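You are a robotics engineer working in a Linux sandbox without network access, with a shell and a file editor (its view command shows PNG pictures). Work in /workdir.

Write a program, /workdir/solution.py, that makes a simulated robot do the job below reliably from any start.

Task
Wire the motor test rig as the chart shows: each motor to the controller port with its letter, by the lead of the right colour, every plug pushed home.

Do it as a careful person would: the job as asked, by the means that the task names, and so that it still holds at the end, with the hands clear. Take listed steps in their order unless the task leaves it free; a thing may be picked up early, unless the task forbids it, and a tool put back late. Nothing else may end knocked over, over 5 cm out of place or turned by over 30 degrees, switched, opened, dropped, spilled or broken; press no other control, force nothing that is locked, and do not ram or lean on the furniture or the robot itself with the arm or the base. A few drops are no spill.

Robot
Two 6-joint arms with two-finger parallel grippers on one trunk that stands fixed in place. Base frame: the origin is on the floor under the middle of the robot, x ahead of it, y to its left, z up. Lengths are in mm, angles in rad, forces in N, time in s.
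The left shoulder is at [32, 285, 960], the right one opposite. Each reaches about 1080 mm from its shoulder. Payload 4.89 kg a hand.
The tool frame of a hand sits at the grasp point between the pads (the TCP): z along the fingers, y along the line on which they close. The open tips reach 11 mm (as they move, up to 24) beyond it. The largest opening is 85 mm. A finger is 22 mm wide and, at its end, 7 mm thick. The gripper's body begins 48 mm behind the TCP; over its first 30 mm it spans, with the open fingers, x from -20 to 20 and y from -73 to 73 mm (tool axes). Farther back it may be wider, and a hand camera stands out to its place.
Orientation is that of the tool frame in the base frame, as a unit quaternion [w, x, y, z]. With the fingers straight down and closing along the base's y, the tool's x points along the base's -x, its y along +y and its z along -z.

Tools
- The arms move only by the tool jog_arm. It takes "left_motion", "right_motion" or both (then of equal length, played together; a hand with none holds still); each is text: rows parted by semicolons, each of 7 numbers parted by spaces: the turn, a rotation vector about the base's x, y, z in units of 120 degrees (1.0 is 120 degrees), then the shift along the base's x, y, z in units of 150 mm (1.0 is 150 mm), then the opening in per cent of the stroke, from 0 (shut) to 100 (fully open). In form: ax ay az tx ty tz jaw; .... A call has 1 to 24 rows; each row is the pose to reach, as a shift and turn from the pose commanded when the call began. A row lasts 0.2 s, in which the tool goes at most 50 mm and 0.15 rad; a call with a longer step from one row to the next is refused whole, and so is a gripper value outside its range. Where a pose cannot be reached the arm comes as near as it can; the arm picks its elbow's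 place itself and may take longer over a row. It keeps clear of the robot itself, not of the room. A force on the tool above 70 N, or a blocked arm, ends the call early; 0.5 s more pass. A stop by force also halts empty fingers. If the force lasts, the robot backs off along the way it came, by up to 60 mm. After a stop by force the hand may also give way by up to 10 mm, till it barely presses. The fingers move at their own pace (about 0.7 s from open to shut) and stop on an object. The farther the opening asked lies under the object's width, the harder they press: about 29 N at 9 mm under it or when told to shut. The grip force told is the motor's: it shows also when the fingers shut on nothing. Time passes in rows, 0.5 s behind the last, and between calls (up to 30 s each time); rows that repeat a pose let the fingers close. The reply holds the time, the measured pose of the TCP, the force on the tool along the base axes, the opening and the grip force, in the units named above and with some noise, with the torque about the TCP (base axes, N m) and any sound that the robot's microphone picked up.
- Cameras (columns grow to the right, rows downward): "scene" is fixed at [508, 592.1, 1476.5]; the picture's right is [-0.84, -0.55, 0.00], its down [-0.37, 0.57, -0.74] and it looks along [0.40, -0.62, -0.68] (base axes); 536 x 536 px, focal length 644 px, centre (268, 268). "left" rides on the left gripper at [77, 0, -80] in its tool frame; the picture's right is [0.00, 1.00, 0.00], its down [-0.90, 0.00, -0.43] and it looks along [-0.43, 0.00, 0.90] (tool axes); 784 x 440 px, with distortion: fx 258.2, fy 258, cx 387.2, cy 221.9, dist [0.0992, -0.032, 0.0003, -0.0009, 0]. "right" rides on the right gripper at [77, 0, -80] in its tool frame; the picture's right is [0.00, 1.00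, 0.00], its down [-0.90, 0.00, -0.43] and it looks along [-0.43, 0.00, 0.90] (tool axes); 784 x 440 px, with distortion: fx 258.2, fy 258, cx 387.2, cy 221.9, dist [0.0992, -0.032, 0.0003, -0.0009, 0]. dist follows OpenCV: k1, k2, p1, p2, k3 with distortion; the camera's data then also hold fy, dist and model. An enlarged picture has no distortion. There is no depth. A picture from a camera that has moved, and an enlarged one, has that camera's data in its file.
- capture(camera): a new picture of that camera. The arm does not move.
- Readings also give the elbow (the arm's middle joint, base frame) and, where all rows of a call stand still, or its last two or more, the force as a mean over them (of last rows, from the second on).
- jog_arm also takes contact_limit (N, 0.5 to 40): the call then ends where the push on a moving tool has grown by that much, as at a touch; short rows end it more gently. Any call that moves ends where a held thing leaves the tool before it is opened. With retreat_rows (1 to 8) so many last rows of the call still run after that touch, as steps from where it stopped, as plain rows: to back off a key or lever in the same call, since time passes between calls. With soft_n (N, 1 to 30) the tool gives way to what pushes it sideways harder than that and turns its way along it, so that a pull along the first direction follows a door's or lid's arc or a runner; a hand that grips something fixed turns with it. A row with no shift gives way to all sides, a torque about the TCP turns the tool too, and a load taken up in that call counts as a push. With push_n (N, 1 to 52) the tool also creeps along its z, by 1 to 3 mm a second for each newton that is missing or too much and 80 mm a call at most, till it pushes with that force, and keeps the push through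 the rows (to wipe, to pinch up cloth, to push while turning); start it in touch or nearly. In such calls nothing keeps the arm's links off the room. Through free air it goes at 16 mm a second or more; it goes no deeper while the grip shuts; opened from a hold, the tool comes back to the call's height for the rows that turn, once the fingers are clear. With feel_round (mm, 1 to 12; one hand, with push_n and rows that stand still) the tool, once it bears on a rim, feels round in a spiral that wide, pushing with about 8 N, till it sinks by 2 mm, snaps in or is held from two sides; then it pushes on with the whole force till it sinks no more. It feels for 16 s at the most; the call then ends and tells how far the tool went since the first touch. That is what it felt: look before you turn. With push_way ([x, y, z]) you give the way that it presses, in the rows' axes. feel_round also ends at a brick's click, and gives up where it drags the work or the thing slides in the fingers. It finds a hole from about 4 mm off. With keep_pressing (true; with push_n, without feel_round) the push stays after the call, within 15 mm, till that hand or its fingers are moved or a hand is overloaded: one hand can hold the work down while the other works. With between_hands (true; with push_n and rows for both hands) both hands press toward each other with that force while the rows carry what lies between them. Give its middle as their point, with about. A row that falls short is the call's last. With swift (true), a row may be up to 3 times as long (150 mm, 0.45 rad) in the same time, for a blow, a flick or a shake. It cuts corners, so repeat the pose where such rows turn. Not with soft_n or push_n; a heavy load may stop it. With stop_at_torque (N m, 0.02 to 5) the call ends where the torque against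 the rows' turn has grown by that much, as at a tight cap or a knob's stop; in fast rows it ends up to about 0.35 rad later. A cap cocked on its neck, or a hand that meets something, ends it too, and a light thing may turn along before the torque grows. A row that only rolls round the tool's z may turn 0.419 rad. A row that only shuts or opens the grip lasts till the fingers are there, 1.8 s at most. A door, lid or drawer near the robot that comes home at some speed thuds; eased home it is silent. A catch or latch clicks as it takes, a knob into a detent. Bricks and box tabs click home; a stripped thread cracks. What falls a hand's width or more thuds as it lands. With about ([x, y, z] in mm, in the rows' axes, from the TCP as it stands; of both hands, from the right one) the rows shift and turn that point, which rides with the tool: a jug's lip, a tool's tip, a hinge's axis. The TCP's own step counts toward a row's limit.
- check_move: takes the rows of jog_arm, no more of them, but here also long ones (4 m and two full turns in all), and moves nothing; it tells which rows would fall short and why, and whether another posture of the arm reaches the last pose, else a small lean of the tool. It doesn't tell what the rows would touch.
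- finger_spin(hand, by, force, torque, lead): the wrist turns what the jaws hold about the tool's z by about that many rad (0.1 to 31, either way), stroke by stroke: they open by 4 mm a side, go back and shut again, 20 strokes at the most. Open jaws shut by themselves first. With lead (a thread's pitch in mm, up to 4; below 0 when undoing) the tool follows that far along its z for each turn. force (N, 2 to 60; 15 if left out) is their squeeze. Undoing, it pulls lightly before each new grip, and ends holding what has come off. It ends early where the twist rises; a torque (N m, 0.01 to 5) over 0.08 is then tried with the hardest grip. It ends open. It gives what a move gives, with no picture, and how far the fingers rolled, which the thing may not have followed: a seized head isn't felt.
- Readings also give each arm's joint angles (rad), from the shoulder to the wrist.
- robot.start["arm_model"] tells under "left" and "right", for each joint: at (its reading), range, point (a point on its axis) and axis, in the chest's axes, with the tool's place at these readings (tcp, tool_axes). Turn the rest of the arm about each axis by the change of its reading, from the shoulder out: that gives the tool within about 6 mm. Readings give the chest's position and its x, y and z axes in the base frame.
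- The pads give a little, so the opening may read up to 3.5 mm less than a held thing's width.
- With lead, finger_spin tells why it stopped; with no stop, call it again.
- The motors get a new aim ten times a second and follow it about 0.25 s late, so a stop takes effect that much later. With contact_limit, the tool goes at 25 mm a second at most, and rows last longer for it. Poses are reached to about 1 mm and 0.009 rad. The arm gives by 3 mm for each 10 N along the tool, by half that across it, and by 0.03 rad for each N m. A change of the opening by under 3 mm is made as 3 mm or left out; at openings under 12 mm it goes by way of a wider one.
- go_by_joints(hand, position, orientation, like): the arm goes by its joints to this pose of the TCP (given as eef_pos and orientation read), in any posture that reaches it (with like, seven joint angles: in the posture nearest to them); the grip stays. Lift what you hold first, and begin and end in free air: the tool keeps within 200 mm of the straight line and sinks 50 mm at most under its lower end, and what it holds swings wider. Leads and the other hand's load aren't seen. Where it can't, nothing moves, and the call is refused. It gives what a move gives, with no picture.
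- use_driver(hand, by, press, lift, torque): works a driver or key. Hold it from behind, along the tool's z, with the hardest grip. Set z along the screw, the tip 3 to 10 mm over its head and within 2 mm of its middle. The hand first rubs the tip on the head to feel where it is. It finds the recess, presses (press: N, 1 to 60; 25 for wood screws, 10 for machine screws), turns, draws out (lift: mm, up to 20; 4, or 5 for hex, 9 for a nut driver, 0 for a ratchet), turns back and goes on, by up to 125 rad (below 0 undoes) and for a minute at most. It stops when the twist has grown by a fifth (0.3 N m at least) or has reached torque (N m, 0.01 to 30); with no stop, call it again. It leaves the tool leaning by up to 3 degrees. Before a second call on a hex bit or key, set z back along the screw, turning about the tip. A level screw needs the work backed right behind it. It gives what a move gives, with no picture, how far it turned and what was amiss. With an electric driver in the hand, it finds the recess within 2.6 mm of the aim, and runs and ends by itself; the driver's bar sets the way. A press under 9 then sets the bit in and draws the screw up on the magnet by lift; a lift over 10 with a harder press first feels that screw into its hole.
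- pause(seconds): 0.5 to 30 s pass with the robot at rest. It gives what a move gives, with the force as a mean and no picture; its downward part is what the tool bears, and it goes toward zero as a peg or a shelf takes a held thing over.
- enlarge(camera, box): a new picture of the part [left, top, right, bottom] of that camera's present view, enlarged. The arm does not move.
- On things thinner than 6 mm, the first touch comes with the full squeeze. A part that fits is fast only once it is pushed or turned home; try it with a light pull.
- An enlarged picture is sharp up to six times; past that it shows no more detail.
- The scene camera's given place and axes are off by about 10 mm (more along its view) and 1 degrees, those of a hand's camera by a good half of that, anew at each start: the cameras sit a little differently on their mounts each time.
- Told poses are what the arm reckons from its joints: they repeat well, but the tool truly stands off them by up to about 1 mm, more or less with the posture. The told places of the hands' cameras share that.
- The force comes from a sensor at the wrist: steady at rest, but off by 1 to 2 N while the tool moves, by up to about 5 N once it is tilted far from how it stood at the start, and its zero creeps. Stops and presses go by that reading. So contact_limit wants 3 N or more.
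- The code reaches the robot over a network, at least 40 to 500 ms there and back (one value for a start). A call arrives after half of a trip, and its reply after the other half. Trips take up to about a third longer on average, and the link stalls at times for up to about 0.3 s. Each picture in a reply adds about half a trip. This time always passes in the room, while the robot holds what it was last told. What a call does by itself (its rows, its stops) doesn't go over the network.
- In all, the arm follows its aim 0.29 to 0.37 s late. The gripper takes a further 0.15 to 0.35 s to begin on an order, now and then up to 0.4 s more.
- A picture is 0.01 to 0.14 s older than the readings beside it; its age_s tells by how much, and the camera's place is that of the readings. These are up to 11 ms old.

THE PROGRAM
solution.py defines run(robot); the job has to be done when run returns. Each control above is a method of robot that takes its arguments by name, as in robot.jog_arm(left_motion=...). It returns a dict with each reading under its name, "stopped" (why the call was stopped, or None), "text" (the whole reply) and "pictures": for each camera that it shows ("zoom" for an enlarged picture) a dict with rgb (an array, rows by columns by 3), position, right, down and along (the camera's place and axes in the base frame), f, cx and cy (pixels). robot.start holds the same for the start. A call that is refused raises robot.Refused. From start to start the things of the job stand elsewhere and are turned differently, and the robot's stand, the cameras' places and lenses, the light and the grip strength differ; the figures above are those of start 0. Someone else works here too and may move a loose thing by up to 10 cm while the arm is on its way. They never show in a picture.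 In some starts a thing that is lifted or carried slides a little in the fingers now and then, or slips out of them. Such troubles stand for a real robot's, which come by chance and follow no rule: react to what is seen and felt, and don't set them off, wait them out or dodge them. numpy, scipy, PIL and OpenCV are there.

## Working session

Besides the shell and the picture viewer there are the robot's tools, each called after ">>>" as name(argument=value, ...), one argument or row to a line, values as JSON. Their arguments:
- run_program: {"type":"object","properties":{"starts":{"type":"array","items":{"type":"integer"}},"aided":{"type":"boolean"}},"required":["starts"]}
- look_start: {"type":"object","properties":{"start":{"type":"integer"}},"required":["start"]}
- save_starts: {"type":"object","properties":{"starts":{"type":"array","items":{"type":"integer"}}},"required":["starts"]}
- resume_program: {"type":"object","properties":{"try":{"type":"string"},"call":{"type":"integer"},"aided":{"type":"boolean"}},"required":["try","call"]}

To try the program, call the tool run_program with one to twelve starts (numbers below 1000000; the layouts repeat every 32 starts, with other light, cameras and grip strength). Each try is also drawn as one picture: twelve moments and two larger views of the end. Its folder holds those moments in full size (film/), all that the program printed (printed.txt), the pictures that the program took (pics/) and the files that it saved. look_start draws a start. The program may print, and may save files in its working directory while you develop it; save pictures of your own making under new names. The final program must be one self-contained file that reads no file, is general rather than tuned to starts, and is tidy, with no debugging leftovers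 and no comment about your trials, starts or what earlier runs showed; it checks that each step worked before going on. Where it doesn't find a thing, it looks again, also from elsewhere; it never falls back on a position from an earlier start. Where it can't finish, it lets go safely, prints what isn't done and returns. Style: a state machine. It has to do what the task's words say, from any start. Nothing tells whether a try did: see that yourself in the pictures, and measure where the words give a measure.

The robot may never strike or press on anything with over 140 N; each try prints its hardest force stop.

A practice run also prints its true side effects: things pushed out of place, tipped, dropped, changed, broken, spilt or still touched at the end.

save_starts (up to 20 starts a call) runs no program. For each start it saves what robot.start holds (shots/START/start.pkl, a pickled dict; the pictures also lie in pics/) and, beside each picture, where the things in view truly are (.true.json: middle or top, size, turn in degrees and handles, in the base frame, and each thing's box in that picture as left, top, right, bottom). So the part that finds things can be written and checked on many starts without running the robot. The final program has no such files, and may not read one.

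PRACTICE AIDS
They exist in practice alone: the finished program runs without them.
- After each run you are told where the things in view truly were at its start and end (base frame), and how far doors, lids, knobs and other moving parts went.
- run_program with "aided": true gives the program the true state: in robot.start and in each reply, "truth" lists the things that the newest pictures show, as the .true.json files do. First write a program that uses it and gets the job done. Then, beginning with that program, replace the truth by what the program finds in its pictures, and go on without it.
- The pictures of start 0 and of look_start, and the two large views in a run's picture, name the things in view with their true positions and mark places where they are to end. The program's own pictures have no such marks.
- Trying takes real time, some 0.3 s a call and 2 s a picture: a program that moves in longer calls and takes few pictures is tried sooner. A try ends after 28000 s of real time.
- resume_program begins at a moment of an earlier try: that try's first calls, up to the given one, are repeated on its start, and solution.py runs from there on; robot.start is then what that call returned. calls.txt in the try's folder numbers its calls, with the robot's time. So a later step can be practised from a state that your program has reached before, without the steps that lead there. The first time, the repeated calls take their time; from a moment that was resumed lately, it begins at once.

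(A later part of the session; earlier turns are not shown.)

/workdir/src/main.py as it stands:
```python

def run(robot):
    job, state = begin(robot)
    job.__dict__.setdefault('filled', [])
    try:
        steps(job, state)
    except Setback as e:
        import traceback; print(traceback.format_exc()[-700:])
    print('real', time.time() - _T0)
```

```bash
cd /workdir && ls && wc -l src/*.py && cat mk.py && cat src/a_core.py
```

```text
__pycache__
ba.py
base.py
k0.py
lib.py
mk.py
mk.sh
mock.py
mont.py
ov.py
p6.pkl
pics
pv.py
runs
shots
solution.py
src
start0
t1.py
t2.py
t3.py
t4.py
t5.py
t6.py
tr.py
v
x6.pkl
  408 src/a_core.py
  142 src/b_rig.py
  114 src/c_chart.py
  114 src/d_leads.py
   81 src/dev.py
  111 src/e_room.py
  183 src/f_plug.py
  381 src/h_job.py
    9 src/main.py
   32 src/probe1.py
   32 src/probe2.py
    5 src/probe3.py
   34 src/probe4.py
 1646 total
#!/usr/bin/env python3
"""mk.py main.py [state.bin]"""
import sys,glob,py_compile
t=''.join(open(f).read() for f in sorted(glob.glob('/workdir/src/[a-h]_*.py')))
if len(sys.argv)>1:
    t+=open('/workdir/src/dev.py').read()
    if len(sys.argv)>2: t+='RESUME = %r\n'%open(glob.glob(sys.argv[2])[0],'rb').read()
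    t+=open(sys.argv[1]).read()
open('/workdir/solution.py','w').write(t);py_compile.compile('/workdir/solution.py',doraise=True)
"""Wire the motor test rig as its chart shows.

The left hand reads the rig and the chart. Then, lead by lead: the right hand
lifts the lead off the bench, the left hand takes the plug that hangs from it,
the right hand takes the cord just above the other plug, the left hand pushes
its plug into the controller, takes the other one over and pushes it into the
motor. Lengths are in mm and angles in rad, in the robot's base frame.
"""
import collections
import functools
import itertools
import math

import cv2
import numpy as np
from scipy import ndimage
from scipy.optimize import least_squares, linear_sum_assignment
from scipy.spatial.transform import Rotation

X, Y, Z = np.eye(3)
DEG = math.pi / 180
HANDS = ("left", "right")


class Setback(Exception):
    """A step did not work; the state machine decides what comes next."""


# ---------------------------------------------------------------- geometry

def unit(v):
    v = np.asarray(v, float)
    return v / (np.linalg.norm(v) + 1e-12)


def norm(v):
    return float(np.linalg.norm(v))


def cross(a, b):
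    return np.array([a[1] * b[2] - a[2] * b[1], a[2] * b[0] - a[0] * b[2], a[0] * b[1] - a[1] * b[0]])


def heading(angle):
    return np.array([math.cos(angle), math.sin(angle), 0.0])


def azimuth(v):
    return math.atan2(v[1], v[0])


def wrap(angle, period=2 * math.pi):
    return (angle + period / 2) % period - period / 2


def turn(rotvec):
    return cv2.Rodrigues(np.asarray(rotvec, float).reshape(3, 1))[0]


def turn_between(a, b):
    """Rotation vector that carries the axes a onto the axes b."""
    return Rotation.from_matrix(b @ a.T).as_rotvec()


def axes(z, x):
    """Right-handed axes with this z, and their x as near to the given one as can be."""
    z = unit(z)
    x = unit(x - z * (z @ x))
    return np.column_stack([x, cross(z, x), z])


def leaning(toward, lean):
    """Tool axes: fingers down, swung toward an azimuth by lean, the camera trailing."""
    return turn(Z * toward) @ turn(-Y * lean) @ np.diag([-1.0, 1.0, -1.0])


class Pose:
    def __init__(self, p, R):
        self.p, self.R = np.asarray(p, float), np.asarray(R, float)

    def __matmul__(self, other):
        return Pose(self.p + self.R @ other.p, self.R @ other.R)

    def inverse(self):
        return Pose(-self.R.T @ self.p, self.R.T)

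    def to_world(self, points):
        return np.asarray(points, float) @ self.R.T + self.p

    def to_local(self, points):
        return (np.asarray(points, float) - self.p) @ self.R

    def shifted(self, v):
        return Pose(self.p + v, self.R)

    def backed(self, distance):
        return self.shifted(-distance * self.R[:, 2])

    def turned(self, rotvec, about):
        Q = turn(rotvec)
        return Pose(about + Q @ (self.p - about), Q @ self.R)

    def toward(self, other, share):
        return Pose(self.p + share * (other.p - self.p), turn(share * turn_between(self.R, other.R)) @ self.R)


# ---------------------------------------------------------------- the arms

SHOULDER = np.array([60.0, -420.0, 960.0])  # of the right arm; the left one is its mirror image
UPPER_ARM, FOREARM, ARM_OFFSET, WRIST, TOOL = 425.0, 392.0, 134.0, 100.0, 242.0
JOINT_LOW = np.array([-2.9, -1.6, 0.25, -1.05, 0.25, -2.98])
JOINT_HIGH = np.array([2.9, 1.9, 2.75, 4.65, 2.5, 2.98])
MIRROR = {"left": np.diag([1.0, -1.0, 1.0]), "right": np.eye(3)}
STROKE = 85.0
TIP = 23.7  # how far nearly shut fingers reach beyond the TCP
FINGER_BALLS = 20  # so many of hand_balls() belong to the fingers
CAMERA = Pose([77.0, 0.0, -80.0], axes([-0.43, 0, 0.90], Y))


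def joints_for(hand, pose):
    """Joint angles for a tool pose in the arm's usual posture, or None if out of range."""
    M = MIRROR[hand]
    R = M @ pose.R @ M
    w = M @ pose.p - TOOL * R[:, 2] - SHOULDER
    if math.hypot(w[0], w[1]) <= ARM_OFFSET:
        return None
    pan = azimuth(w) - math.asin(ARM_OFFSET / math.hypot(w[0], w[1]))
    ahead, aside = heading(pan), heading(pan + math.pi / 2)
    u = unit(cross(R[:, 2], aside))
    x, z = (w - WRIST * u) @ ahead, (w - WRIST * u)[2]
    bend = (x * x + z * z - UPPER_ARM ** 2 - FOREARM ** 2) / (2 * UPPER_ARM * FOREARM)
    if abs(bend) > 1:
        return None
    elbow = math.acos(bend)
    lift = math.atan2(x, z) - math.atan2(FOREARM * math.sin(elbow), UPPER_ARM + FOREARM * bend)
    pitch = wrap(lift + elbow - math.atan2(-u[2], u @ ahead) - 1.8) + 1.8
    q = np.array([pan, lift, elbow, pitch, math.acos(np.clip(R[:, 2] @ aside, -1, 1)),
                  math.atan2(u @ R[:, 1], -u @ R[:, 0])])
    return q if np.all(q > JOINT_LOW) and np.all(q < JOINT_HIGH) else None


def ease(hand, pose):
    """How far the joints stay from their limits at a tool pose; below zero if it is out of reach."""
    q = joints_for(hand, pose)
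    return -1.0 if q is None else float(min((q - JOINT_LOW).min(), (JOINT_HIGH - q).min()))


def arm_at(hand, q):
    """The tool pose, and the elbow and the three wrist joints, at these joint angles."""
    ahead, aside = heading(q[0]), heading(q[0] + math.pi / 2)
    elbow = SHOULDER + 7 * aside + UPPER_ARM * (math.sin(q[1]) * ahead + math.cos(q[1]) * Z)
    first = elbow + FOREARM * (math.sin(q[1] + q[2]) * ahead + math.cos(q[1] + q[2]) * Z)
    second = first + (ARM_OFFSET - 7) * aside
    u = math.cos(q[1] + q[2] - q[3]) * ahead - math.sin(q[1] + q[2] - q[3]) * Z
    along = math.cos(q[4]) * aside + math.sin(q[4]) * cross(aside, u)
    third = second + WRIST * u
    M = MIRROR[hand]
    R = axes(along, -u) @ turn(Z * q[5])
    return Pose(M @ (third + TOOL * along), M @ R @ M), np.array([elbow, first, second, third]) @ M


@functools.lru_cache(maxsize=64)
def hand_balls(gap):
    """Balls (x, y, z, radius; tool frame) that cover the gripper and its camera."""
    y, tip = gap / 2, TIP - 12.7 * (gap / STROKE) ** 2.5
    finger = [(x, y + 3.5, tip - d, 5) for x in (-6, 6) for d in (5, 13, 21)]
    finger += [(0, y + 10, tip - 30, 13), (0, y + 15, tip - 48, 17), (0, 0.75 * y + 24, -45, 21), (0, 42, -66, 25)]
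    body = [(0, 0, -68, 27), (-40, 0, -96, 26), (82, 0, -92, 21), (55, 0, -108, 10)]
    body += [(0, 0, z, 42) for z in (-118, -160, -200)]
    return np.array(finger + [(x, -s, z, r) for x, s, z, r in finger] + body, float)


def placed(pose, balls):
    return np.column_stack([pose.to_world(balls[:, :3]), balls[:, 3]])


def arm_balls(hand, pose, gap, q=None):
    """Balls (x, y, z, radius; base frame) that cover hand, wrist and forearm, or None if out of reach."""
    q = joints_for(hand, pose) if q is None else q
    if q is None:
        return None
    elbow, first, second, third = arm_at(hand, q)[1]
    links = [first + s * (elbow - first) for s in (0, 0.2, 0.4, 0.6)]
    links += [(first + second) / 2, second, (second + third) / 2, third, third + 0.2 * (third - pose.p)]
    return np.vstack([placed(pose, hand_balls(gap)), np.column_stack([links, np.full(len(links), 55.0)])])


def room_between(a, b):
    return float((np.linalg.norm(a[:, None, :3] - b[:, :3], axis=2) - a[:, 3:] - b[:, 3]).min())


def room_to_box(balls, frame, half):
    return float((np.linalg.norm(np.maximum(np.abs(frame.to_local(balls[:, :3])) - half, 0), axis=1)
                  - balls[:, 3]).min())


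def route(hand, start, goal, q_start):
    """The way between two tool poses as a function of 0..1: straight if the joints allow it."""
    q_goal = joints_for(hand, goal)
    if q_goal is None:
        raise Setback(f"a pose is out of the {hand} arm's reach")
    steps = [q_start] + [joints_for(hand, start.toward(goal, s)) for s in np.linspace(0, 1, 17)[1:]]
    short = norm(goal.p - start.p) < 40 and norm(turn_between(start.R, goal.R)) < 0.2
    if short or all(q is not None for q in steps) and np.abs(np.diff(steps, axis=0)).max() < 0.5:
        return lambda s: start.toward(goal, s)

    def by_joints(s):
        pose = arm_at(hand, q_start + s * (q_goal - q_start))[0]
        straight = Pose(start.p + s * (goal.p - start.p), pose.R)
        return straight if on_line else pose

    swept = [Pose(start.p + s * (goal.p - start.p), arm_at(hand, q_start + s * (q_goal - q_start))[0].R)
             for s in np.linspace(0, 1, 25)[1:]]
    steps = [q_start] + [joints_for(hand, pose) for pose in swept]
    on_line = all(q is not None for q in steps) and np.abs(np.diff(steps, axis=0)).max() < 0.5
    return by_joints


# ---------------------------------------------------------------- pictures

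RING = np.array([heading(a) for a in np.arange(12) * math.pi / 6])
WHITE = 200.0  # pictures are balanced so that lit white plastic reads this


class View:
    """An undistorted picture, with the pose of the camera that took it."""

    def __init__(self, picture, offset, mount, white):
        self.rgb = (picture["rgb"] * (WHITE / white)).astype(np.float32)
        self.told = Pose(picture["position"] - offset, axes(picture["along"], np.asarray(picture["right"])))
        self.f = float(picture["f"])
        self.centre = np.array([picture["cx"], picture["cy"]]) - 0.5
        self.pose = self.told @ mount
        self.clear = np.ones(self.rgb.shape[:2], np.float32)

    def project(self, points):
        v = self.pose.to_local(points)
        return v[..., :2] / np.maximum(v[..., 2:], 1.0) * self.f + self.centre

    def rays(self, pixels):
        flat = (np.asarray(pixels, float) - self.centre) / self.f
        return np.concatenate([flat, np.ones(flat.shape[:-1] + (1,))], -1) @ self.pose.R.T

    def on_level(self, pixels, z):
        rays = self.rays(pixels)
        return self.pose.p + rays * (z - self.pose.p[2]) / np.minimum(rays[..., 2:], -1e-3)

    def hide(self, balls):
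        """Rule out the parts of the picture that these balls cover."""
        for *centre, radius in balls:
            v = self.pose.to_local(centre)
            if v[2] > radius + 5:
                rim = centre + (radius + 2.5) * RING @ axes(centre - self.pose.p, self.pose.R[:, 0]).T
                cv2.fillConvexPoly(self.clear, np.clip(self.project(rim), -9999, 9999).astype(np.int32), 0)

    def shows(self, points):
        uv = self.project(points)
        return np.all((uv >= 1) & (uv <= np.array(self.clear.shape[::-1]) - 2), -1) & (sample(self.clear, uv) > 0.5)

    def scale(self, point):
        """Pixels per mm at a point."""
        return self.f / max(self.pose.to_local(point)[2], 1.0)

    def sample(self, points, image=None):
        return sample(self.rgb if image is None else image, self.project(points))


def sample(image, pixels):
    """Bilinear look-up at any array of pixel positions."""
    flat = np.asarray(pixels, np.float32).reshape(-1, 2)
    padded = np.pad(flat, ((0, -len(flat) % 512), (0, 0))).reshape(-1, 512, 2)
    out = cv2.remap(image, padded, None, cv2.INTER_LINEAR, borderMode=cv2.BORDER_REPLICATE)
    return out.reshape((-1,) + image.shape[2:])[:len(flat)].reshape(np.shape(pixels)[:-1] + image.shape[2:])


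def sheet(centre, right, down, width, height, step):
    """A grid of points on a flat rectangle, as rows by columns."""
    u, v = np.meshgrid(np.arange(-width / 2, width / 2, step), np.arange(-height / 2, height / 2, step))
    return centre + u[..., None] * right + v[..., None] * down


def blur(image, sigma):
    return cv2.GaussianBlur(image, (0, 0), sigma)


def disc(radius):
    size = 2 * max(1, int(round(radius))) + 1
    return cv2.getStructuringElement(cv2.MORPH_ELLIPSE, (size, size))


# ---------------------------------------------------------------- the robot

class Hands:
    """Moves the arms to absolute poses and takes pictures with the hand cameras."""

    def __init__(self, robot):
        self.robot = robot
        self.reply = robot.start
        self.lens = {h: robot.start["pictures"][h] for h in HANDS}
        self.mount = {h: Pose(np.zeros(3), np.eye(3)) for h in HANDS}
        self.white = {h: np.full(3, WHITE) for h in HANDS}
        self.offsets = {h: [self.lens[h]["position"] - (self.measured(h) @ CAMERA).p] for h in HANDS}
        self.aim = {h: self.measured(h) for h in HANDS}
        self.opening = {h: min(STROKE, self.gap(h)) for h in HANDS}

    def measured(self, hand):
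        w, x, y, z = self.reply[hand + "_orientation"]
        return Pose(self.reply[hand + "_eef_pos"], Rotation.from_quat([x, y, z, w]).as_matrix())

    def gap(self, hand):
        return self.reply[hand + "_finger_gap"]

    def force(self, hand):
        return np.array(self.reply[hand + "_ft_force"])

    def joints(self, hand):
        return np.array(self.reply[hand + "_joint angles"])[[0, 1, 3, 4, 5, 6]]

    def play(self, paths, **options):
        """One jog_arm call through lists of poses. Returns why it stopped early, or None."""
        for hand, path in paths.items():
            aim = self.aim[hand]
            rows = [[*turn_between(aim.R, pose.R) / (120 * DEG), *(pose.p - aim.p) / 150,
                     100 * self.opening[hand] / STROKE] for pose in path]
            options[hand + "_motion"] = "; ".join(" ".join(f"{v:.5f}" for v in row) for row in rows)
        try:
            self.reply = self.robot.jog_arm(**options)
        except self.robot.Refused as refusal:
            raise Setback(f"a move was refused: {refusal}")
        for hand, path in paths.items():
            crept = self.reply["stopped"] or "push_n" in options
            self.aim[hand] = self.measured(hand) if crept else path[-1]
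        return self.reply["stopped"]

    def go(self, left=None, right=None, speed=220.0, rest=0):
        """Glide one or both hands to their goals; a way that is blocked is a setback."""
        goals = {h: g for h, g in zip(HANDS, (left, right)) if g is not None}
        ways = {h: route(h, self.aim[h], g, self.joints(h)) for h, g in goals.items()}
        shares = np.linspace(0, 1, 25)
        cost = np.zeros(24)
        for way in ways.values():
            poses = [way(s) for s in shares]
            cost = np.maximum(cost, [max(norm(b.p - a.p) / (0.2 * speed), norm(turn_between(a.R, b.R)) / 0.13)
                                     for a, b in zip(poses, poses[1:])])
        total = np.r_[0, np.cumsum(cost + 1e-6)]
        ramp = [0.5] if total[-1] > 1.5 else []
        pace = np.cumsum(ramp + [1.0] * max(1, math.ceil(total[-1] - len(ramp))) + ramp)
        rows = list(np.interp(pace / pace[-1] * total[-1], total, shares)) + [1.0] * rest
        for part in np.array_split(rows, math.ceil(len(rows) / 24)):
            stopped = self.play({h: [way(s) for s in part] for h, way in ways.items()})
            if stopped:
                raise Setback(f"a move ended early: {stopped}")
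        for hand, goal in goals.items():
            if norm(self.measured(hand).p - goal.p) > 6:
                raise Setback(f"the {hand} arm did not get where it should")

    def move(self, hand, goal, **options):
        self.go(**{hand: goal}, **options)

    def feel(self, hand, goal, limit=4.0):
        """Creep straight toward a goal. Returns whether something was touched on the way."""
        start = self.aim[hand]
        rows = min(24, max(1, math.ceil(norm(goal.p - start.p) / 5)))
        return bool(self.play({hand: [start.toward(goal, (i + 1) / rows) for i in range(rows)]},
                              contact_limit=limit))

    def settle(self, hand, goal):
        """Go to a pose close by and take out what the arm is off by."""
        self.move(hand, goal, speed=60.0, rest=2)
        now = self.measured(hand)
        if norm(now.p - goal.p) > 0.35:
            self.move(hand, self.aim[hand].shifted(goal.p - now.p), rest=2)

    def jaws(self, hand, opening):
        self.opening[hand] = opening
        self.play({hand: [self.aim[hand]] * 3})
        return self.gap(hand)

    def wait(self, seconds=0.5):
        self.reply = self.robot.pause(seconds=seconds)

    def camera(self, hand):
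        return self.measured(hand) @ CAMERA @ self.mount[hand]

    def look(self, hand, target, width):
        """An enlarged picture round a point, about width mm wide there."""
        lens = self.lens[hand]
        rows, columns = lens["rgb"].shape[:2]
        v = self.camera(hand).to_local(target)
        flat = v[:2] / max(v[2], 1.0)
        r2 = min(flat @ flat, 2.0)
        middle = flat * (1 + lens["dist"][0] * r2 + lens["dist"][1] * r2 * r2) * lens["f"] + [lens["cx"], lens["cy"]]
        half = np.clip(width / 2 * lens["f"] / max(v[2], 1.0), columns / 12, columns / 2) * np.array([1, rows / columns])
        middle = np.clip(middle, half, np.array([columns, rows]) - half)
        box = [int(round(c)) for c in (*(middle - half), *(middle + half))]
        picture = self.robot.enlarge(camera=hand, box=box)["pictures"]["zoom"]
        # The told places of camera and tool differ by a steady bit; pictures are put in the tool's reckoning.
        self.offsets[hand].append(picture["position"] - (self.measured(hand) @ CAMERA).p)
        view = View(picture, np.median(self.offsets[hand], axis=0), self.mount[hand], self.white[hand])
        view.hide(placed(self.measured(hand), hand_balls(self.gap(hand))[:FINGER_BALLS]))
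        return view


def viewpoint(target, toward, lean, distance, above=0.0):
    """A tool pose whose camera sees the target at this distance, that much above its picture's middle."""
    R = leaning(toward, lean)
    sight = R @ CAMERA.R @ turn(X * above) @ Z
    return Pose(target - distance * sight - R @ CAMERA.p, R)
```

```bash
cd /workdir && cat src/h_job.py && cat src/dev.py src/main.py
```

```text
# ---------------------------------------------------------------- the job

CORD_OPENING = 15.0


def first_of(options, allowed):
    """The cheapest of some (cost, choice) pairs that is allowed."""
    for _, choice in sorted(options, key=lambda option: option[0]):
        if allowed(choice):
            return choice
    raise Setback("the arms have no pose for this step")


class Job:
    """The state machine. Each state is a method that returns the next one."""

    def __init__(self, robot):
        self.hands = Hands(robot)
        self.room = None
        self.wiring = {}    # colour: (index of its port, index of its motor) in SOCKETS
        self.seen_at = {}   # colour: where that lead last lay
        self.todo = []
        self.filled = []
        self.colour = None

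    @property
    def rig(self):
        return self.room.rig

    @property
    def yaw(self):
        return azimuth(self.rig.R[:, 0])

    # ------------------------------------------------------------ survey

    def find_rig(self):
        hands = self.hands
        for x, y, z, lean in ((620, 250, 1030, 20), (540, 250, 1080, 16), (660, 330, 1080, 24), (640, 130, 1080, 20),
                              (560, 470, 1080, 20)):
            hands.move("left", Pose([x, y, z], leaning(0, lean * DEG)), rest=2)
            view = hands.look("left", np.array([x + 170, y, BENCH_HEIGHT + 50]), 640)
            rig = spot_rig(view)
            if rig is not None:
                self.room = Room(hands, rig)
                return self.measure_rig
        raise Setback("could not find the rig")

    def measure_rig(self):
        hands, room = self.hands, self.room
        middle = self.rig.to_world([30, 0, 56])
        views = [("left", room.look_from("left", middle, self.yaw + toward * DEG, lean * DEG, distance, 330, 0))
                 for toward, lean, distance in ((0, 20, 240), (55, 5, 220), (-55, 5, 220), (-90, 20, 230), (0, 35, 300))]
        room.travel("left", room.home("left").shifted(100 * Y))
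        views += [("right", room.look_from("right", middle, toward * DEG, lean * DEG, distance, 340, 5 * DEG))
                  for toward, lean, distance in ((55, 22, 330), (20, 25, 380))]
        room.travel("right", room.home("right"))
        room.rig, hands.mount = calibrate(views, self.rig)
        for hand in HANDS:
            hands.white[hand] = hands.white[hand] / WHITE * socket_white([v for h, v in views if h == hand], self.rig)
        self.letters = read_rig([view for _, view in views], self.rig)
        return self.study_chart

    def study_chart(self):
        for toward, lean, distance, aside in ((0, 62, 470, -70), (-10, 50, 560, -70), (10, 62, 560, 60), (-20, 62, 560, -200)):
            view = self.room.look_from("left", self.rig.p + [260, aside, 180], toward * DEG, lean * DEG, distance, 760, 12 * DEG)
            try:
                colours, self.room.chart = read_chart(view)
            except Setback:
                continue
            ports, motors = self.letters
            self.wiring = {c: (ports.index(letter), 5 + motors.index(letter)) for letter, c in colours.items()}
            self.todo = sorted(self.wiring, key=lambda c: -self.wiring[c][1])
            self.room.travel("left", self.room.home("left"))
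            return self.choose_lead
        raise Setback("could not read the chart")

    # ------------------------------------------------------------ off the bench

    def bench_map(self, centre, distance):
        centre = np.r_[centre[:2], self.rig.p[2]]
        toward = 0.6 * azimuth(centre - SHOULDER)
        view = self.room.look_from("right", centre, toward, 4 * DEG, distance, 1.8 * distance, 14 * DEG)
        return BenchMap(view, centre, self.rig)

    def find_lead(self, colour):
        """A bench map that shows the lead well, and the lead in it."""
        places = [(self.seen_at[colour], 330)] if colour in self.seen_at else []
        places += [(self.rig.p + [x, y, 0], 440) for x, y in ((60, -290), (60, -480), (150, -400), (-30, -330),
                                                             (60, -700), (-40, -60), (150, -100))]
        for centre, distance in places:
            for _ in range(3):
                bench = self.bench_map(centre, distance)
                leads = {c: bench.lead(c) for c in self.todo}
                self.seen_at.update({c: lead.spots.mean(0) for c, lead in leads.items() if lead})
                lead = leads[colour]
                if lead is None:
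                    break
                if lead.score > 130 or norm((self.seen_at[colour] - centre)[:2]) < 35:
                    return bench, leads
                centre, distance = self.seen_at[colour], 330
        raise Setback(f"could not find the {colour} lead")

    def choose_lead(self):
        """Take the next lead in the order of the motors, unless another one lies across it."""
        self.hands.opening["right"] = STROKE
        colour, passed = self.todo[0], []
        while True:
            self.bench, leads = self.find_lead(colour)
            passed.append(colour)
            above = [c for c in self.todo if c in leads[colour].under and c not in passed]
            if not above:
                self.colour, self.lead = colour, leads[colour]
                return self.pick_cord
            colour = above[0]

    def cord_grip(self, spot, course, lean):
        """The tool pose with the fingers' lowest corners on the bench beside a cord."""
        R = leaning(course, lean)
        return Pose(np.r_[spot[:2], self.rig.p[2]] - R @ [11 * np.sign(lean), 0, TIP]
                    - 3 * np.sign(lean) * heading(course), R)

    def plan_pick(self, bench, lead, near=None):
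        options = []
        for spot, course, straight, length in list(zip(*lead[:4]))[::3]:
            if spot[0] > bench.edge + 18 and length > 18 and (near is None or norm(spot - near) < 14):
                cost = (900 * bench.crowding(spot, course) + 120 * (1 - straight) + max(0, length - 70)
                        + max(0, length - 110) + 2 * max(0, 40 - length) + 12 * abs(wrap(course - 0.3)))
                options += [(cost + 2.2 * abs(lean), spot, course, lean) for lean in (0, 10, 20, 30, 38, -10, -20, -30)]
        for cost, spot, course, lean in sorted(options, key=lambda o: o[0]):
            pose = self.cord_grip(spot, course, lean * DEG)
            if min(ease("right", pose), ease("right", pose.shifted(45 * Z))) > 0.05:
                if self.room.clearance("right", pose.shifted(4 * Z), CORD_OPENING) > 2.5:
                    return spot, pose
        raise Setback(f"there is no place to take the {self.colour} lead")

    def pick_cord(self):
        hands, room = self.hands, self.room
        spot, pose = self.plan_pick(self.bench, self.lead)
        hands.opening["right"] = CORD_OPENING
        room.travel("right", pose.shifted(45 * Z), rest=2)
        view = hands.look("right", spot, 160)
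        across = pose.R[:, 1]
        strip = lead_map(view.sample(sheet(spot, across, cross(Z, across), 80, 80, 1.0)), self.colour, 1.0)
        profile = strip[35:46, 32:49].mean(0)
        if profile.max() < 0.35:
            raise Setback(f"the {self.colour} lead is no longer where it was")
        weights = profile ** 2 * (np.abs(np.arange(17) - profile.argmax()) < 4)
        pose = pose.shifted(across * (weights @ np.arange(-8, 9) / weights.sum()))
        hands.move("right", pose.shifted(11 * Z), speed=90.0)
        if not hands.feel("right", pose.shifted(-8 * Z)):
            raise Setback("the fingers did not meet the bench")
        height = hands.aim["right"].p[2] - pose.p[2]
        print("touch", height, weights @ np.arange(-8, 9) / weights.sum(), "lean", math.acos(-pose.R[2, 2]) / DEG, hands.force("right"))
        hands.move("right", hands.aim["right"].shifted(0.7 * Z))
        gap = hands.jaws("right", 0.0)
        print("gap", gap, hands.force("right"))
        hands.move("right", hands.aim["right"].shifted(45 * Z), speed=90.0)
        if not 1.2 < hands.gap("right") < 5.5:
            raise Setback(f"the fingers missed the {self.colour} cord")
        return self.lift_lead

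    def lift_lead(self):
        room, rig = self.room, self.rig
        poses = (Pose([rig.p[0] + 50, y, rig.p[2] + 370], leaning(0, lean * DEG))
                 for lean in (25, 35, 45) for y in (-50, -90, -130))
        pose = next(p for p in poses if ease("right", p) > 0.15)
        room.travel("right", pose, speed=120.0)
        return self.take_first

    # ------------------------------------------------------------ from hand to hand

    def sight_plug(self, hand, expected, viewpoints, rise=0, reach=36):
        """Find a hanging plug from two viewpoints (azimuth, lean), or from more if that fails."""
        middle = expected.to_world(PLUG_MIDDLE)
        cord = np.array([[*(middle + Z * height), 25] for height in range(0, 120, 30)])
        sightings = []
        for n, (toward, lean) in enumerate(viewpoints):
            wide = n > 1
            view = self.room.look_from(hand, middle + (10 + rise) * Z, toward, lean, 290 if wide else 230,
                                       460 if wide else 250 + 3 * rise, 8 * DEG, cord)
            sightings.append(Sighting(view, self.colour, middle))
            for group in ([sightings[-3:], sightings[-2:]] if wide else [sightings] * n):
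                plug = find_plug(group, expected, 100 if wide else reach)
                if plug is not None:
                    return plug, group
        raise Setback(f"could not find the hanging {self.colour} plug")

    def grasp_plug(self, plug, sightings, grips, width):
        """Close the left hand on a hanging plug by the first of these grips that is free."""
        hands, room = self.hands, self.room
        hands.opening["left"] = width + 20
        other = room.other_arm("left")
        for grip in grips:
            poses = [(plug @ grip).backed(d) for d in (0, 50)]
            if all(ease("left", p) > 0.05 and room.clearance("left", p, other=other) > 1 for p in poses):
                break
        else:
            raise Setback("the left hand cannot get at the plug")
        room.travel("left", poses[1], np.array([[*plug.to_world([0, 0, -d]), 8] for d in (0, 15, 35, 55)]), rest=2)
        close = Sighting(hands.look("left", plug.to_world(PLUG_MIDDLE), 60), self.colour, plug.p)
        before = plug
        plug, agreement = fit_plug(sightings + [close], plug, (2.5, 1.5, 1.0, 0.7), True)
        print("close fit", agreement, plug.p - before.p, turn_between(before.R, plug.R) / DEG, fit_plug.slips.ravel(), desc(plug))
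        if close.fill(plug) < 0.2:
            raise Setback("the plug is not where it was seen")
        hands.settle("left", plug @ grip)
        self.held = hands.measured("left").inverse() @ plug
        gap = hands.jaws("left", 0.0)
        print("gap", gap)
        if not width - 3.5 < gap < width + 1.2:
            raise Setback(f"the fingers did not close squarely on the {self.colour} plug")
        self.check_held()

    def check_held(self):
        """Look at the plug between the left fingers and bring its place in the hand up to date."""
        hands = self.hands
        plug = hands.measured("left") @ self.held
        view = hands.look("left", plug.p, 60)
        view.clear[:] = 1
        sighting = Sighting(view, self.colour, plug.p)
        plug, agreement = fit_plug([sighting], plug, (2.5, 1.5, 1.0, 0.7), True, (0.05, 0.05, 0.05, 20, 20, 20))
        held = hands.measured("left").inverse() @ plug
        print("held", agreement, (held.p - self.held.p) @ self.held.R, turn_between(self.held.R, held.R) @ self.held.R / DEG)

    def take_first(self):
        self.hands.opening["left"] = 60.0
        top = self.hands.aim["right"]
        expected = Pose(top.p - 235 * Z, axes(0.2 * X - Z, -X))
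        plug, sightings = self.sight_plug("left", expected, np.radians([(-75, 32), (-15, 30), (-50, 25), (-100, 30), (10, 20)]))
        print("A", desc(plug.shifted(-top.p)))
        self.grasp_plug(plug, sightings, [plug_grip(a * DEG, X) for a in (48, 42, 36, 54)], PLUG_THIN)
        return self.let_hang

    def let_hang(self):
        """The right hand lets go, and the left one holds the lead out with the other plug hanging."""
        hands, room, rig = self.hands, self.room, self.rig
        options = [(lean + 0.3 * abs(x) + 0.1 * abs(y - aside), Pose([rig.p[0] + x, y, rig.p[2] + 345], leaning(-20 * DEG, lean * DEG)))
                   for aside in [min(rig.p[1] - 260, -10)] for lean in (10, 18, 26, 34) for x in (0, -20, -40)
                   for y in aside + np.array([0, 30, 60])]
        hang = first_of(options, lambda pose: ease("left", pose) > 0.12)
        if hands.opening["right"] == 0:
            options = [(abs(lean - 25) + abs(toward + 55), Pose(hang.p + 175 * heading(toward * DEG) - 70 * Z, leaning(5 * DEG, lean * DEG)))
                       for lean in (25, 35, 45) for toward in (-55, -70, -85)]
            room.together(hang, first_of(options, lambda pose: room.pair_clearance(hang, pose) > 10), speed=120.0)
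            hands.jaws("right", 45.0)
            hands.move("right", hands.aim["right"].shifted([-20, -60, 40]))
        else:
            room.travel("left", hang, speed=120.0)
        return self.regrip

    def regrip(self):
        """The right hand takes the cord a little above the hanging plug."""
        hands, room = self.hands, self.room
        top = hands.aim["left"]
        toward = azimuth(-top.R[:, 0])
        expected = Pose(top.p + 52 * heading(toward) - 240 * Z, axes(-Z - 0.18 * heading(toward), heading(toward)))
        hands.opening["right"] = 60.0
        plug, sightings = self.sight_plug("right", expected, np.radians([(75, 38), (20, 36), (50, 30), (0, 30), (95, 45)]), 15)
        print("B", desc(Pose(top.p, turn(Z * toward)).inverse() @ plug))
        cord, shown = cord_from(sightings, plug, 70)
        spot, down = cord[13], unit(cord[11] - cord[14])
        hands.opening["right"] = 34.0
        other = room.other_arm("right")
        thin = plug.R[:, 1] * np.sign(plug.R[:, 1] @ heading(toward + 90 * DEG))
        options = []
        for swing, slant in itertools.product((-30, -40, -20, -50, -10, 0), (65, 58, 72)):
            level = heading(azimuth(thin) + swing * DEG)
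            R = axes(math.cos(slant * DEG) * down + math.sin(slant * DEG) * unit(level - down * (down @ level)), down)
            options.append((abs(swing + 30) + 2 * abs(slant - 65), Pose(spot - R @ [0, 0, TIP - 12], R)))
        grip = first_of(options, lambda pose: all(
            ease("right", p) > 0.05 and room.clearance("right", p, other=other) > 5 for p in (pose, pose.backed(50))))
        room.travel("right", grip.backed(50), np.column_stack([cord[::4], np.full(len(cord[::4]), 8)]))
        hands.move("right", grip, speed=90.0)
        gap = hands.jaws("right", 0.0)
        print("cord", shown, spot - plug.p, "gap", gap, azimuth(grip.R[:, 2]) / DEG)
        if not 1.2 < gap < 5.5:
            raise Setback(f"the fingers missed the {self.colour} cord")
        self.dangling = grip.inverse() @ plug
        return self.plug_port

    # ------------------------------------------------------------ into the sockets

    def seat(self, socket, height=0.0):
        """The left tool's pose with its plug so high over a socket: by ports from the front, by motors from the left."""
        poses = [self.rig @ Pose(SOCKETS[socket] + height * Z, axes(-Z, side * X)) @ self.held.inverse() for side in (-1, 1)]
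        return max(poses, key=lambda pose: pose.R[:, 2] @ self.rig.R @ (X if socket < 5 else -Y))

    def dangle_pose(self, port, left_poses):
        """Where the right hand holds the second plug, ahead of the rig, while the left hand is at a port."""
        options = []
        for ahead, aside, toward in itertools.product((-85, -105), (-130, -110, -145), (30, 40, 50, 60)):
            place = self.rig.to_world([ahead, SOCKETS[port, 1] + aside, 62])
            R = axes(-Z, X) @ self.dangling.R.T
            R = turn(Z * (toward * DEG - azimuth(R[:, 2]))) @ R
            pose = Pose(place - R @ self.dangling.p, R)
            options.append((abs(ahead + 85) + abs(aside + 130) + abs(wrap(azimuth(R @ self.dangling.R[:, 1]) - self.yaw - 90 * DEG, math.pi)) / DEG, pose))
        return first_of(options, lambda pose: all(self.room.pair_clearance(left, pose.shifted(rise * Z)) > 8 and ease("right", pose.shifted(rise * Z)) > 0.08
                                                  for left, rise in left_poses))

    def check_rig(self, socket):
        """Look at the rig from where the left hand is. Returns whether the socket's slot is in plain view."""
        view = self.hands.look("left", self.rig.to_world(SOCKETS[socket]), 300)
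        rig, seen = track_rig(view, self.rig, [k for k in range(10) if k not in self.filled])
        print("rig", rig.p - self.rig.p, (azimuth(rig.R[:, 0]) - self.yaw) / DEG, np.array(seen))
        self.room.rig = rig
        return socket in seen

    def push_home(self, socket):
        hands = self.hands
        self.check_held()
        hands.settle("left", self.seat(socket, BLADE + 3))
        print("before", hands.force("left"))
        hands.play({"left": [hands.aim["left"]] * 3}, push_n=35, push_way=[0, 0, -1], feel_round=5)
        off = self.rig.to_local((hands.measured("left") @ self.held).p) - SOCKETS[socket]
        print("pushed", off, hands.force("left"), [l for l in hands.reply["text"].split("\n") if not l.startswith(("left", "right", "chest", "clock"))])
        if "snap" not in hands.reply["text"]:
            raise Setback("the plug did not snap home")
        self.filled.append(socket)

    def let_go(self, socket, width):
        hands = self.hands
        hands.jaws("left", width + 11)
        touched = hands.feel("left", hands.aim["left"].backed(45), 4.0)
        print("backed", touched, hands.force("left"))
        hands.look("left", self.rig.to_world(SOCKETS[socket] + 5 * Z), 70)

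    def plug_port(self):
        hands, room = self.hands, self.room
        port = self.wiring[self.colour][0]
        high = self.seat(port, 110)
        high = high.turned(self.rig.R[:, 1] * 15 * DEG, high.p).shifted(-20 * X)
        right = self.dangle_pose(port, [(high, 70), (self.seat(port, 25), 0)])
        room.together(high, right.shifted(70 * Z), speed=150.0, rest=2)
        print(self.check_rig(port))
        right = self.dangle_pose(port, [(self.seat(port, 25), 0)])
        room.together(self.seat(port, 25), right, speed=100.0, rest=1)
        self.push_home(port)
        self.let_go(port, PLUG_THIN)
        hands.move("left", hands.aim["left"].backed(60).shifted(30 * Y))
        return self.take_second

    def take_second(self):
        hands, room = self.hands, self.room
        hands.opening["left"] = 45.0
        expected = hands.measured("right") @ self.dangling
        plug, sightings = self.sight_plug("left", expected, np.radians([(-20, 36), (-80, 32), (-50, 25), (-100, 30), (10, 20)]), reach=24)
        print("B2", desc(plug), plug.p - expected.p)
        side = Y * np.sign(plug.R[1, 1])
        self.grasp_plug(plug, sightings, [plug_grip(a * DEG, side) for a in (33, 38, 44, 28)], PLUG_WIDE)
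        hands.jaws("right", 28.0)
        hands.move("right", hands.aim["right"].backed(70), speed=100.0)
        room.travel("right", room.home("right"))
        return self.plug_motor

    def plug_motor(self):
        hands, room = self.hands, self.room
        port, motor = self.wiring[self.colour]
        high = self.seat(motor, 120)
        for ahead, aside in ((-70, -80), (30, -60)):
            place = self.rig.to_world([ahead, SOCKETS[port, 1] + aside, MOTOR_HEIGHT + 125])
            hands.move("left", Pose(place - high.R @ self.held.p, high.R), speed=100.0)
        hands.move("left", high, speed=100.0, rest=2)
        print(self.check_rig(motor), hands.force("left"))
        hands.move("left", self.seat(motor, 25), speed=80.0, rest=1)
        self.push_home(motor)
        self.let_go(motor, PLUG_WIDE)
        hands.move("left", hands.aim["left"].backed(120), speed=80.0)
        print("out", hands.force("left"))
        room.look_from("left", self.rig.to_world([30, 0, 90]), self.yaw, 30 * DEG, 400, 480)
        room.travel("left", room.home("left"))
        self.todo.remove(self.colour)
        return self.choose_lead if self.todo else None


def run(robot):
    job = Job(robot)
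    state = job.find_rig
    while state is not None:
        state = state()


def desc(p): return f"p={p.p} tilt={math.acos(np.clip(-p.R[2,2],-1,1))/DEG:.1f} nose={p.R[:,2]} wide_az={azimuth(p.R[:,0])/DEG:.1f}"
# ---- hooks
import pickle, time, os
_T0 = time.time()
_N = [0]
TAG = ['']
np.set_printoptions(precision=2, suppress=True, linewidth=200)
_look = Hands.look
def _save(name, obj):
    pickle.dump(obj, open(name, 'wb'))
def _dlook(self, hand, target, width):
    v = _look(self, hand, target, width)
    _N[0] += 1
    v.n = _N[0]
    import sys
    tag = sys._getframe(1).f_code.co_name
    rec = dict(n=v.n, tag=tag, note=TAG[0], hand=hand, jpg=cv2.imencode('.png', np.clip(v.rgb * self.white[hand] / WHITE + .5, 0, 255).astype(np.uint8)[:, :, ::-1])[1], white=self.white[hand], f=v.f, centre=v.centre, told=(v.told.p, v.told.R), pose=(v.pose.p, v.pose.R),
               tools={h: (self.measured(h).p, self.measured(h).R, self.gap(h)) for h in HANDS}, target=np.array(target), clock=self.reply['clock'])
    _save('v%03d.pkl' % v.n, rec)
    return v
Hands.look = _dlook
_play = Hands.play
def _dplay(self, paths, **o):
    import sys
    r = _play(self, paths, **o)
    with open('moves.txt', 'a') as f:
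        fr = sys._getframe(1); names = []
        while fr and len(names) < 4: names.append(fr.f_code.co_name); fr = fr.f_back
        for h in paths:
            print('#%d' % CALLS[0], '%.1f' % self.reply['clock'], 'rt%.0f' % (time.time() - _T0), '<'.join(names), h, len(paths[h]), paths[h][-1].p.round(1), self.measured(h).p, 'F', self.force(h), 'gap', self.gap(h), o or '', r or '',
              [l for l in self.reply['text'].split('\n') if not l.startswith(('left', 'right', 'chest', 'clock'))] or '', file=f)
    return r
Hands.play = _dplay

CALLS = [0]
RESUME = None
class _Counted:
    def __init__(self, robot): self._r = robot; self.start = robot.start; self.Refused = robot.Refused
    def __getattr__(self, name):
        f = getattr(self._r, name)
        def g(**k):
            r = f(**k)
            CALLS[0] += 1
            return r
        return g
class _P(pickle.Pickler):
    def persistent_id(self, o):
        if isinstance(o, _Counted): return 'robot'
        if isinstance(o, type) and globals().get(o.__name__) is o: return 'C' + o.__name__
class _U(pickle.Unpickler):
    def persistent_load(self, k): return _ROBOT[0] if k == 'robot' else globals()[k[1:]]
_ROBOT = [None]
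def _checkpoint(job, name):
    import copy, io, zlib
    j = copy.copy(job); h = j.hands = copy.copy(job.hands); j.bench = j.lead = None
    h.reply = {k: v for k, v in h.reply.items() if k not in ('pictures', 'truth')}
    h.lens = {k: dict(v, rgb=np.zeros(v['rgb'].shape[:2] + (0,))) for k, v in h.lens.items()}
    if j.room: j.room = copy.copy(j.room); j.room.hands = h
    b = io.BytesIO(); _P(b, 1).dump((j, name, CALLS[0], _N[0]))
    open('state_%03d_%s.bin' % (CALLS[0], name), 'wb').write(zlib.compress(b.getvalue()))
def begin(robot):
    import io, zlib
    robot = _ROBOT[0] = _Counted(robot)
    if RESUME is None:
        job = Job(robot); return job, job.find_rig
    job, name, CALLS[0], _N[0] = _U(io.BytesIO(zlib.decompress(RESUME))).load()
    print('resumed', name, np.array(robot.start.get('left_eef_pos', [0, 0, 0])) - job.hands.reply['left_eef_pos'], np.array(robot.start.get('right_eef_pos', [0, 0, 0])) - job.hands.reply['right_eef_pos'])
    return job, getattr(job, name)
def truth_of(job, cam='left'):
    t = job.hands.robot.capture(camera=cam).get('truth') or []
    return [(x['centre'], x.get('yaw'), x.get('tilt')) for x in (t['things'] if isinstance(t, dict) else t) if x['name'] == job.colour + ' plug']
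def steps(job, state, until=None):
    while state is not None and state.__name__ != until:
        TAG[0] = job.colour
        _checkpoint(job, state.__name__)
        print('--', state.__name__, job.colour, 'call', CALLS[0], 'pic', _N[0] + 1, 't', job.hands.reply['clock'])
        state = state()
    if state is not None: _checkpoint(job, state.__name__)
    return state

def run(robot):
    job, state = begin(robot)
    job.__dict__.setdefault('filled', [])
    try:
        steps(job, state)
    except Setback as e:
        import traceback; print(traceback.format_exc()[-700:])
    print('real', time.time() - _T0)
```

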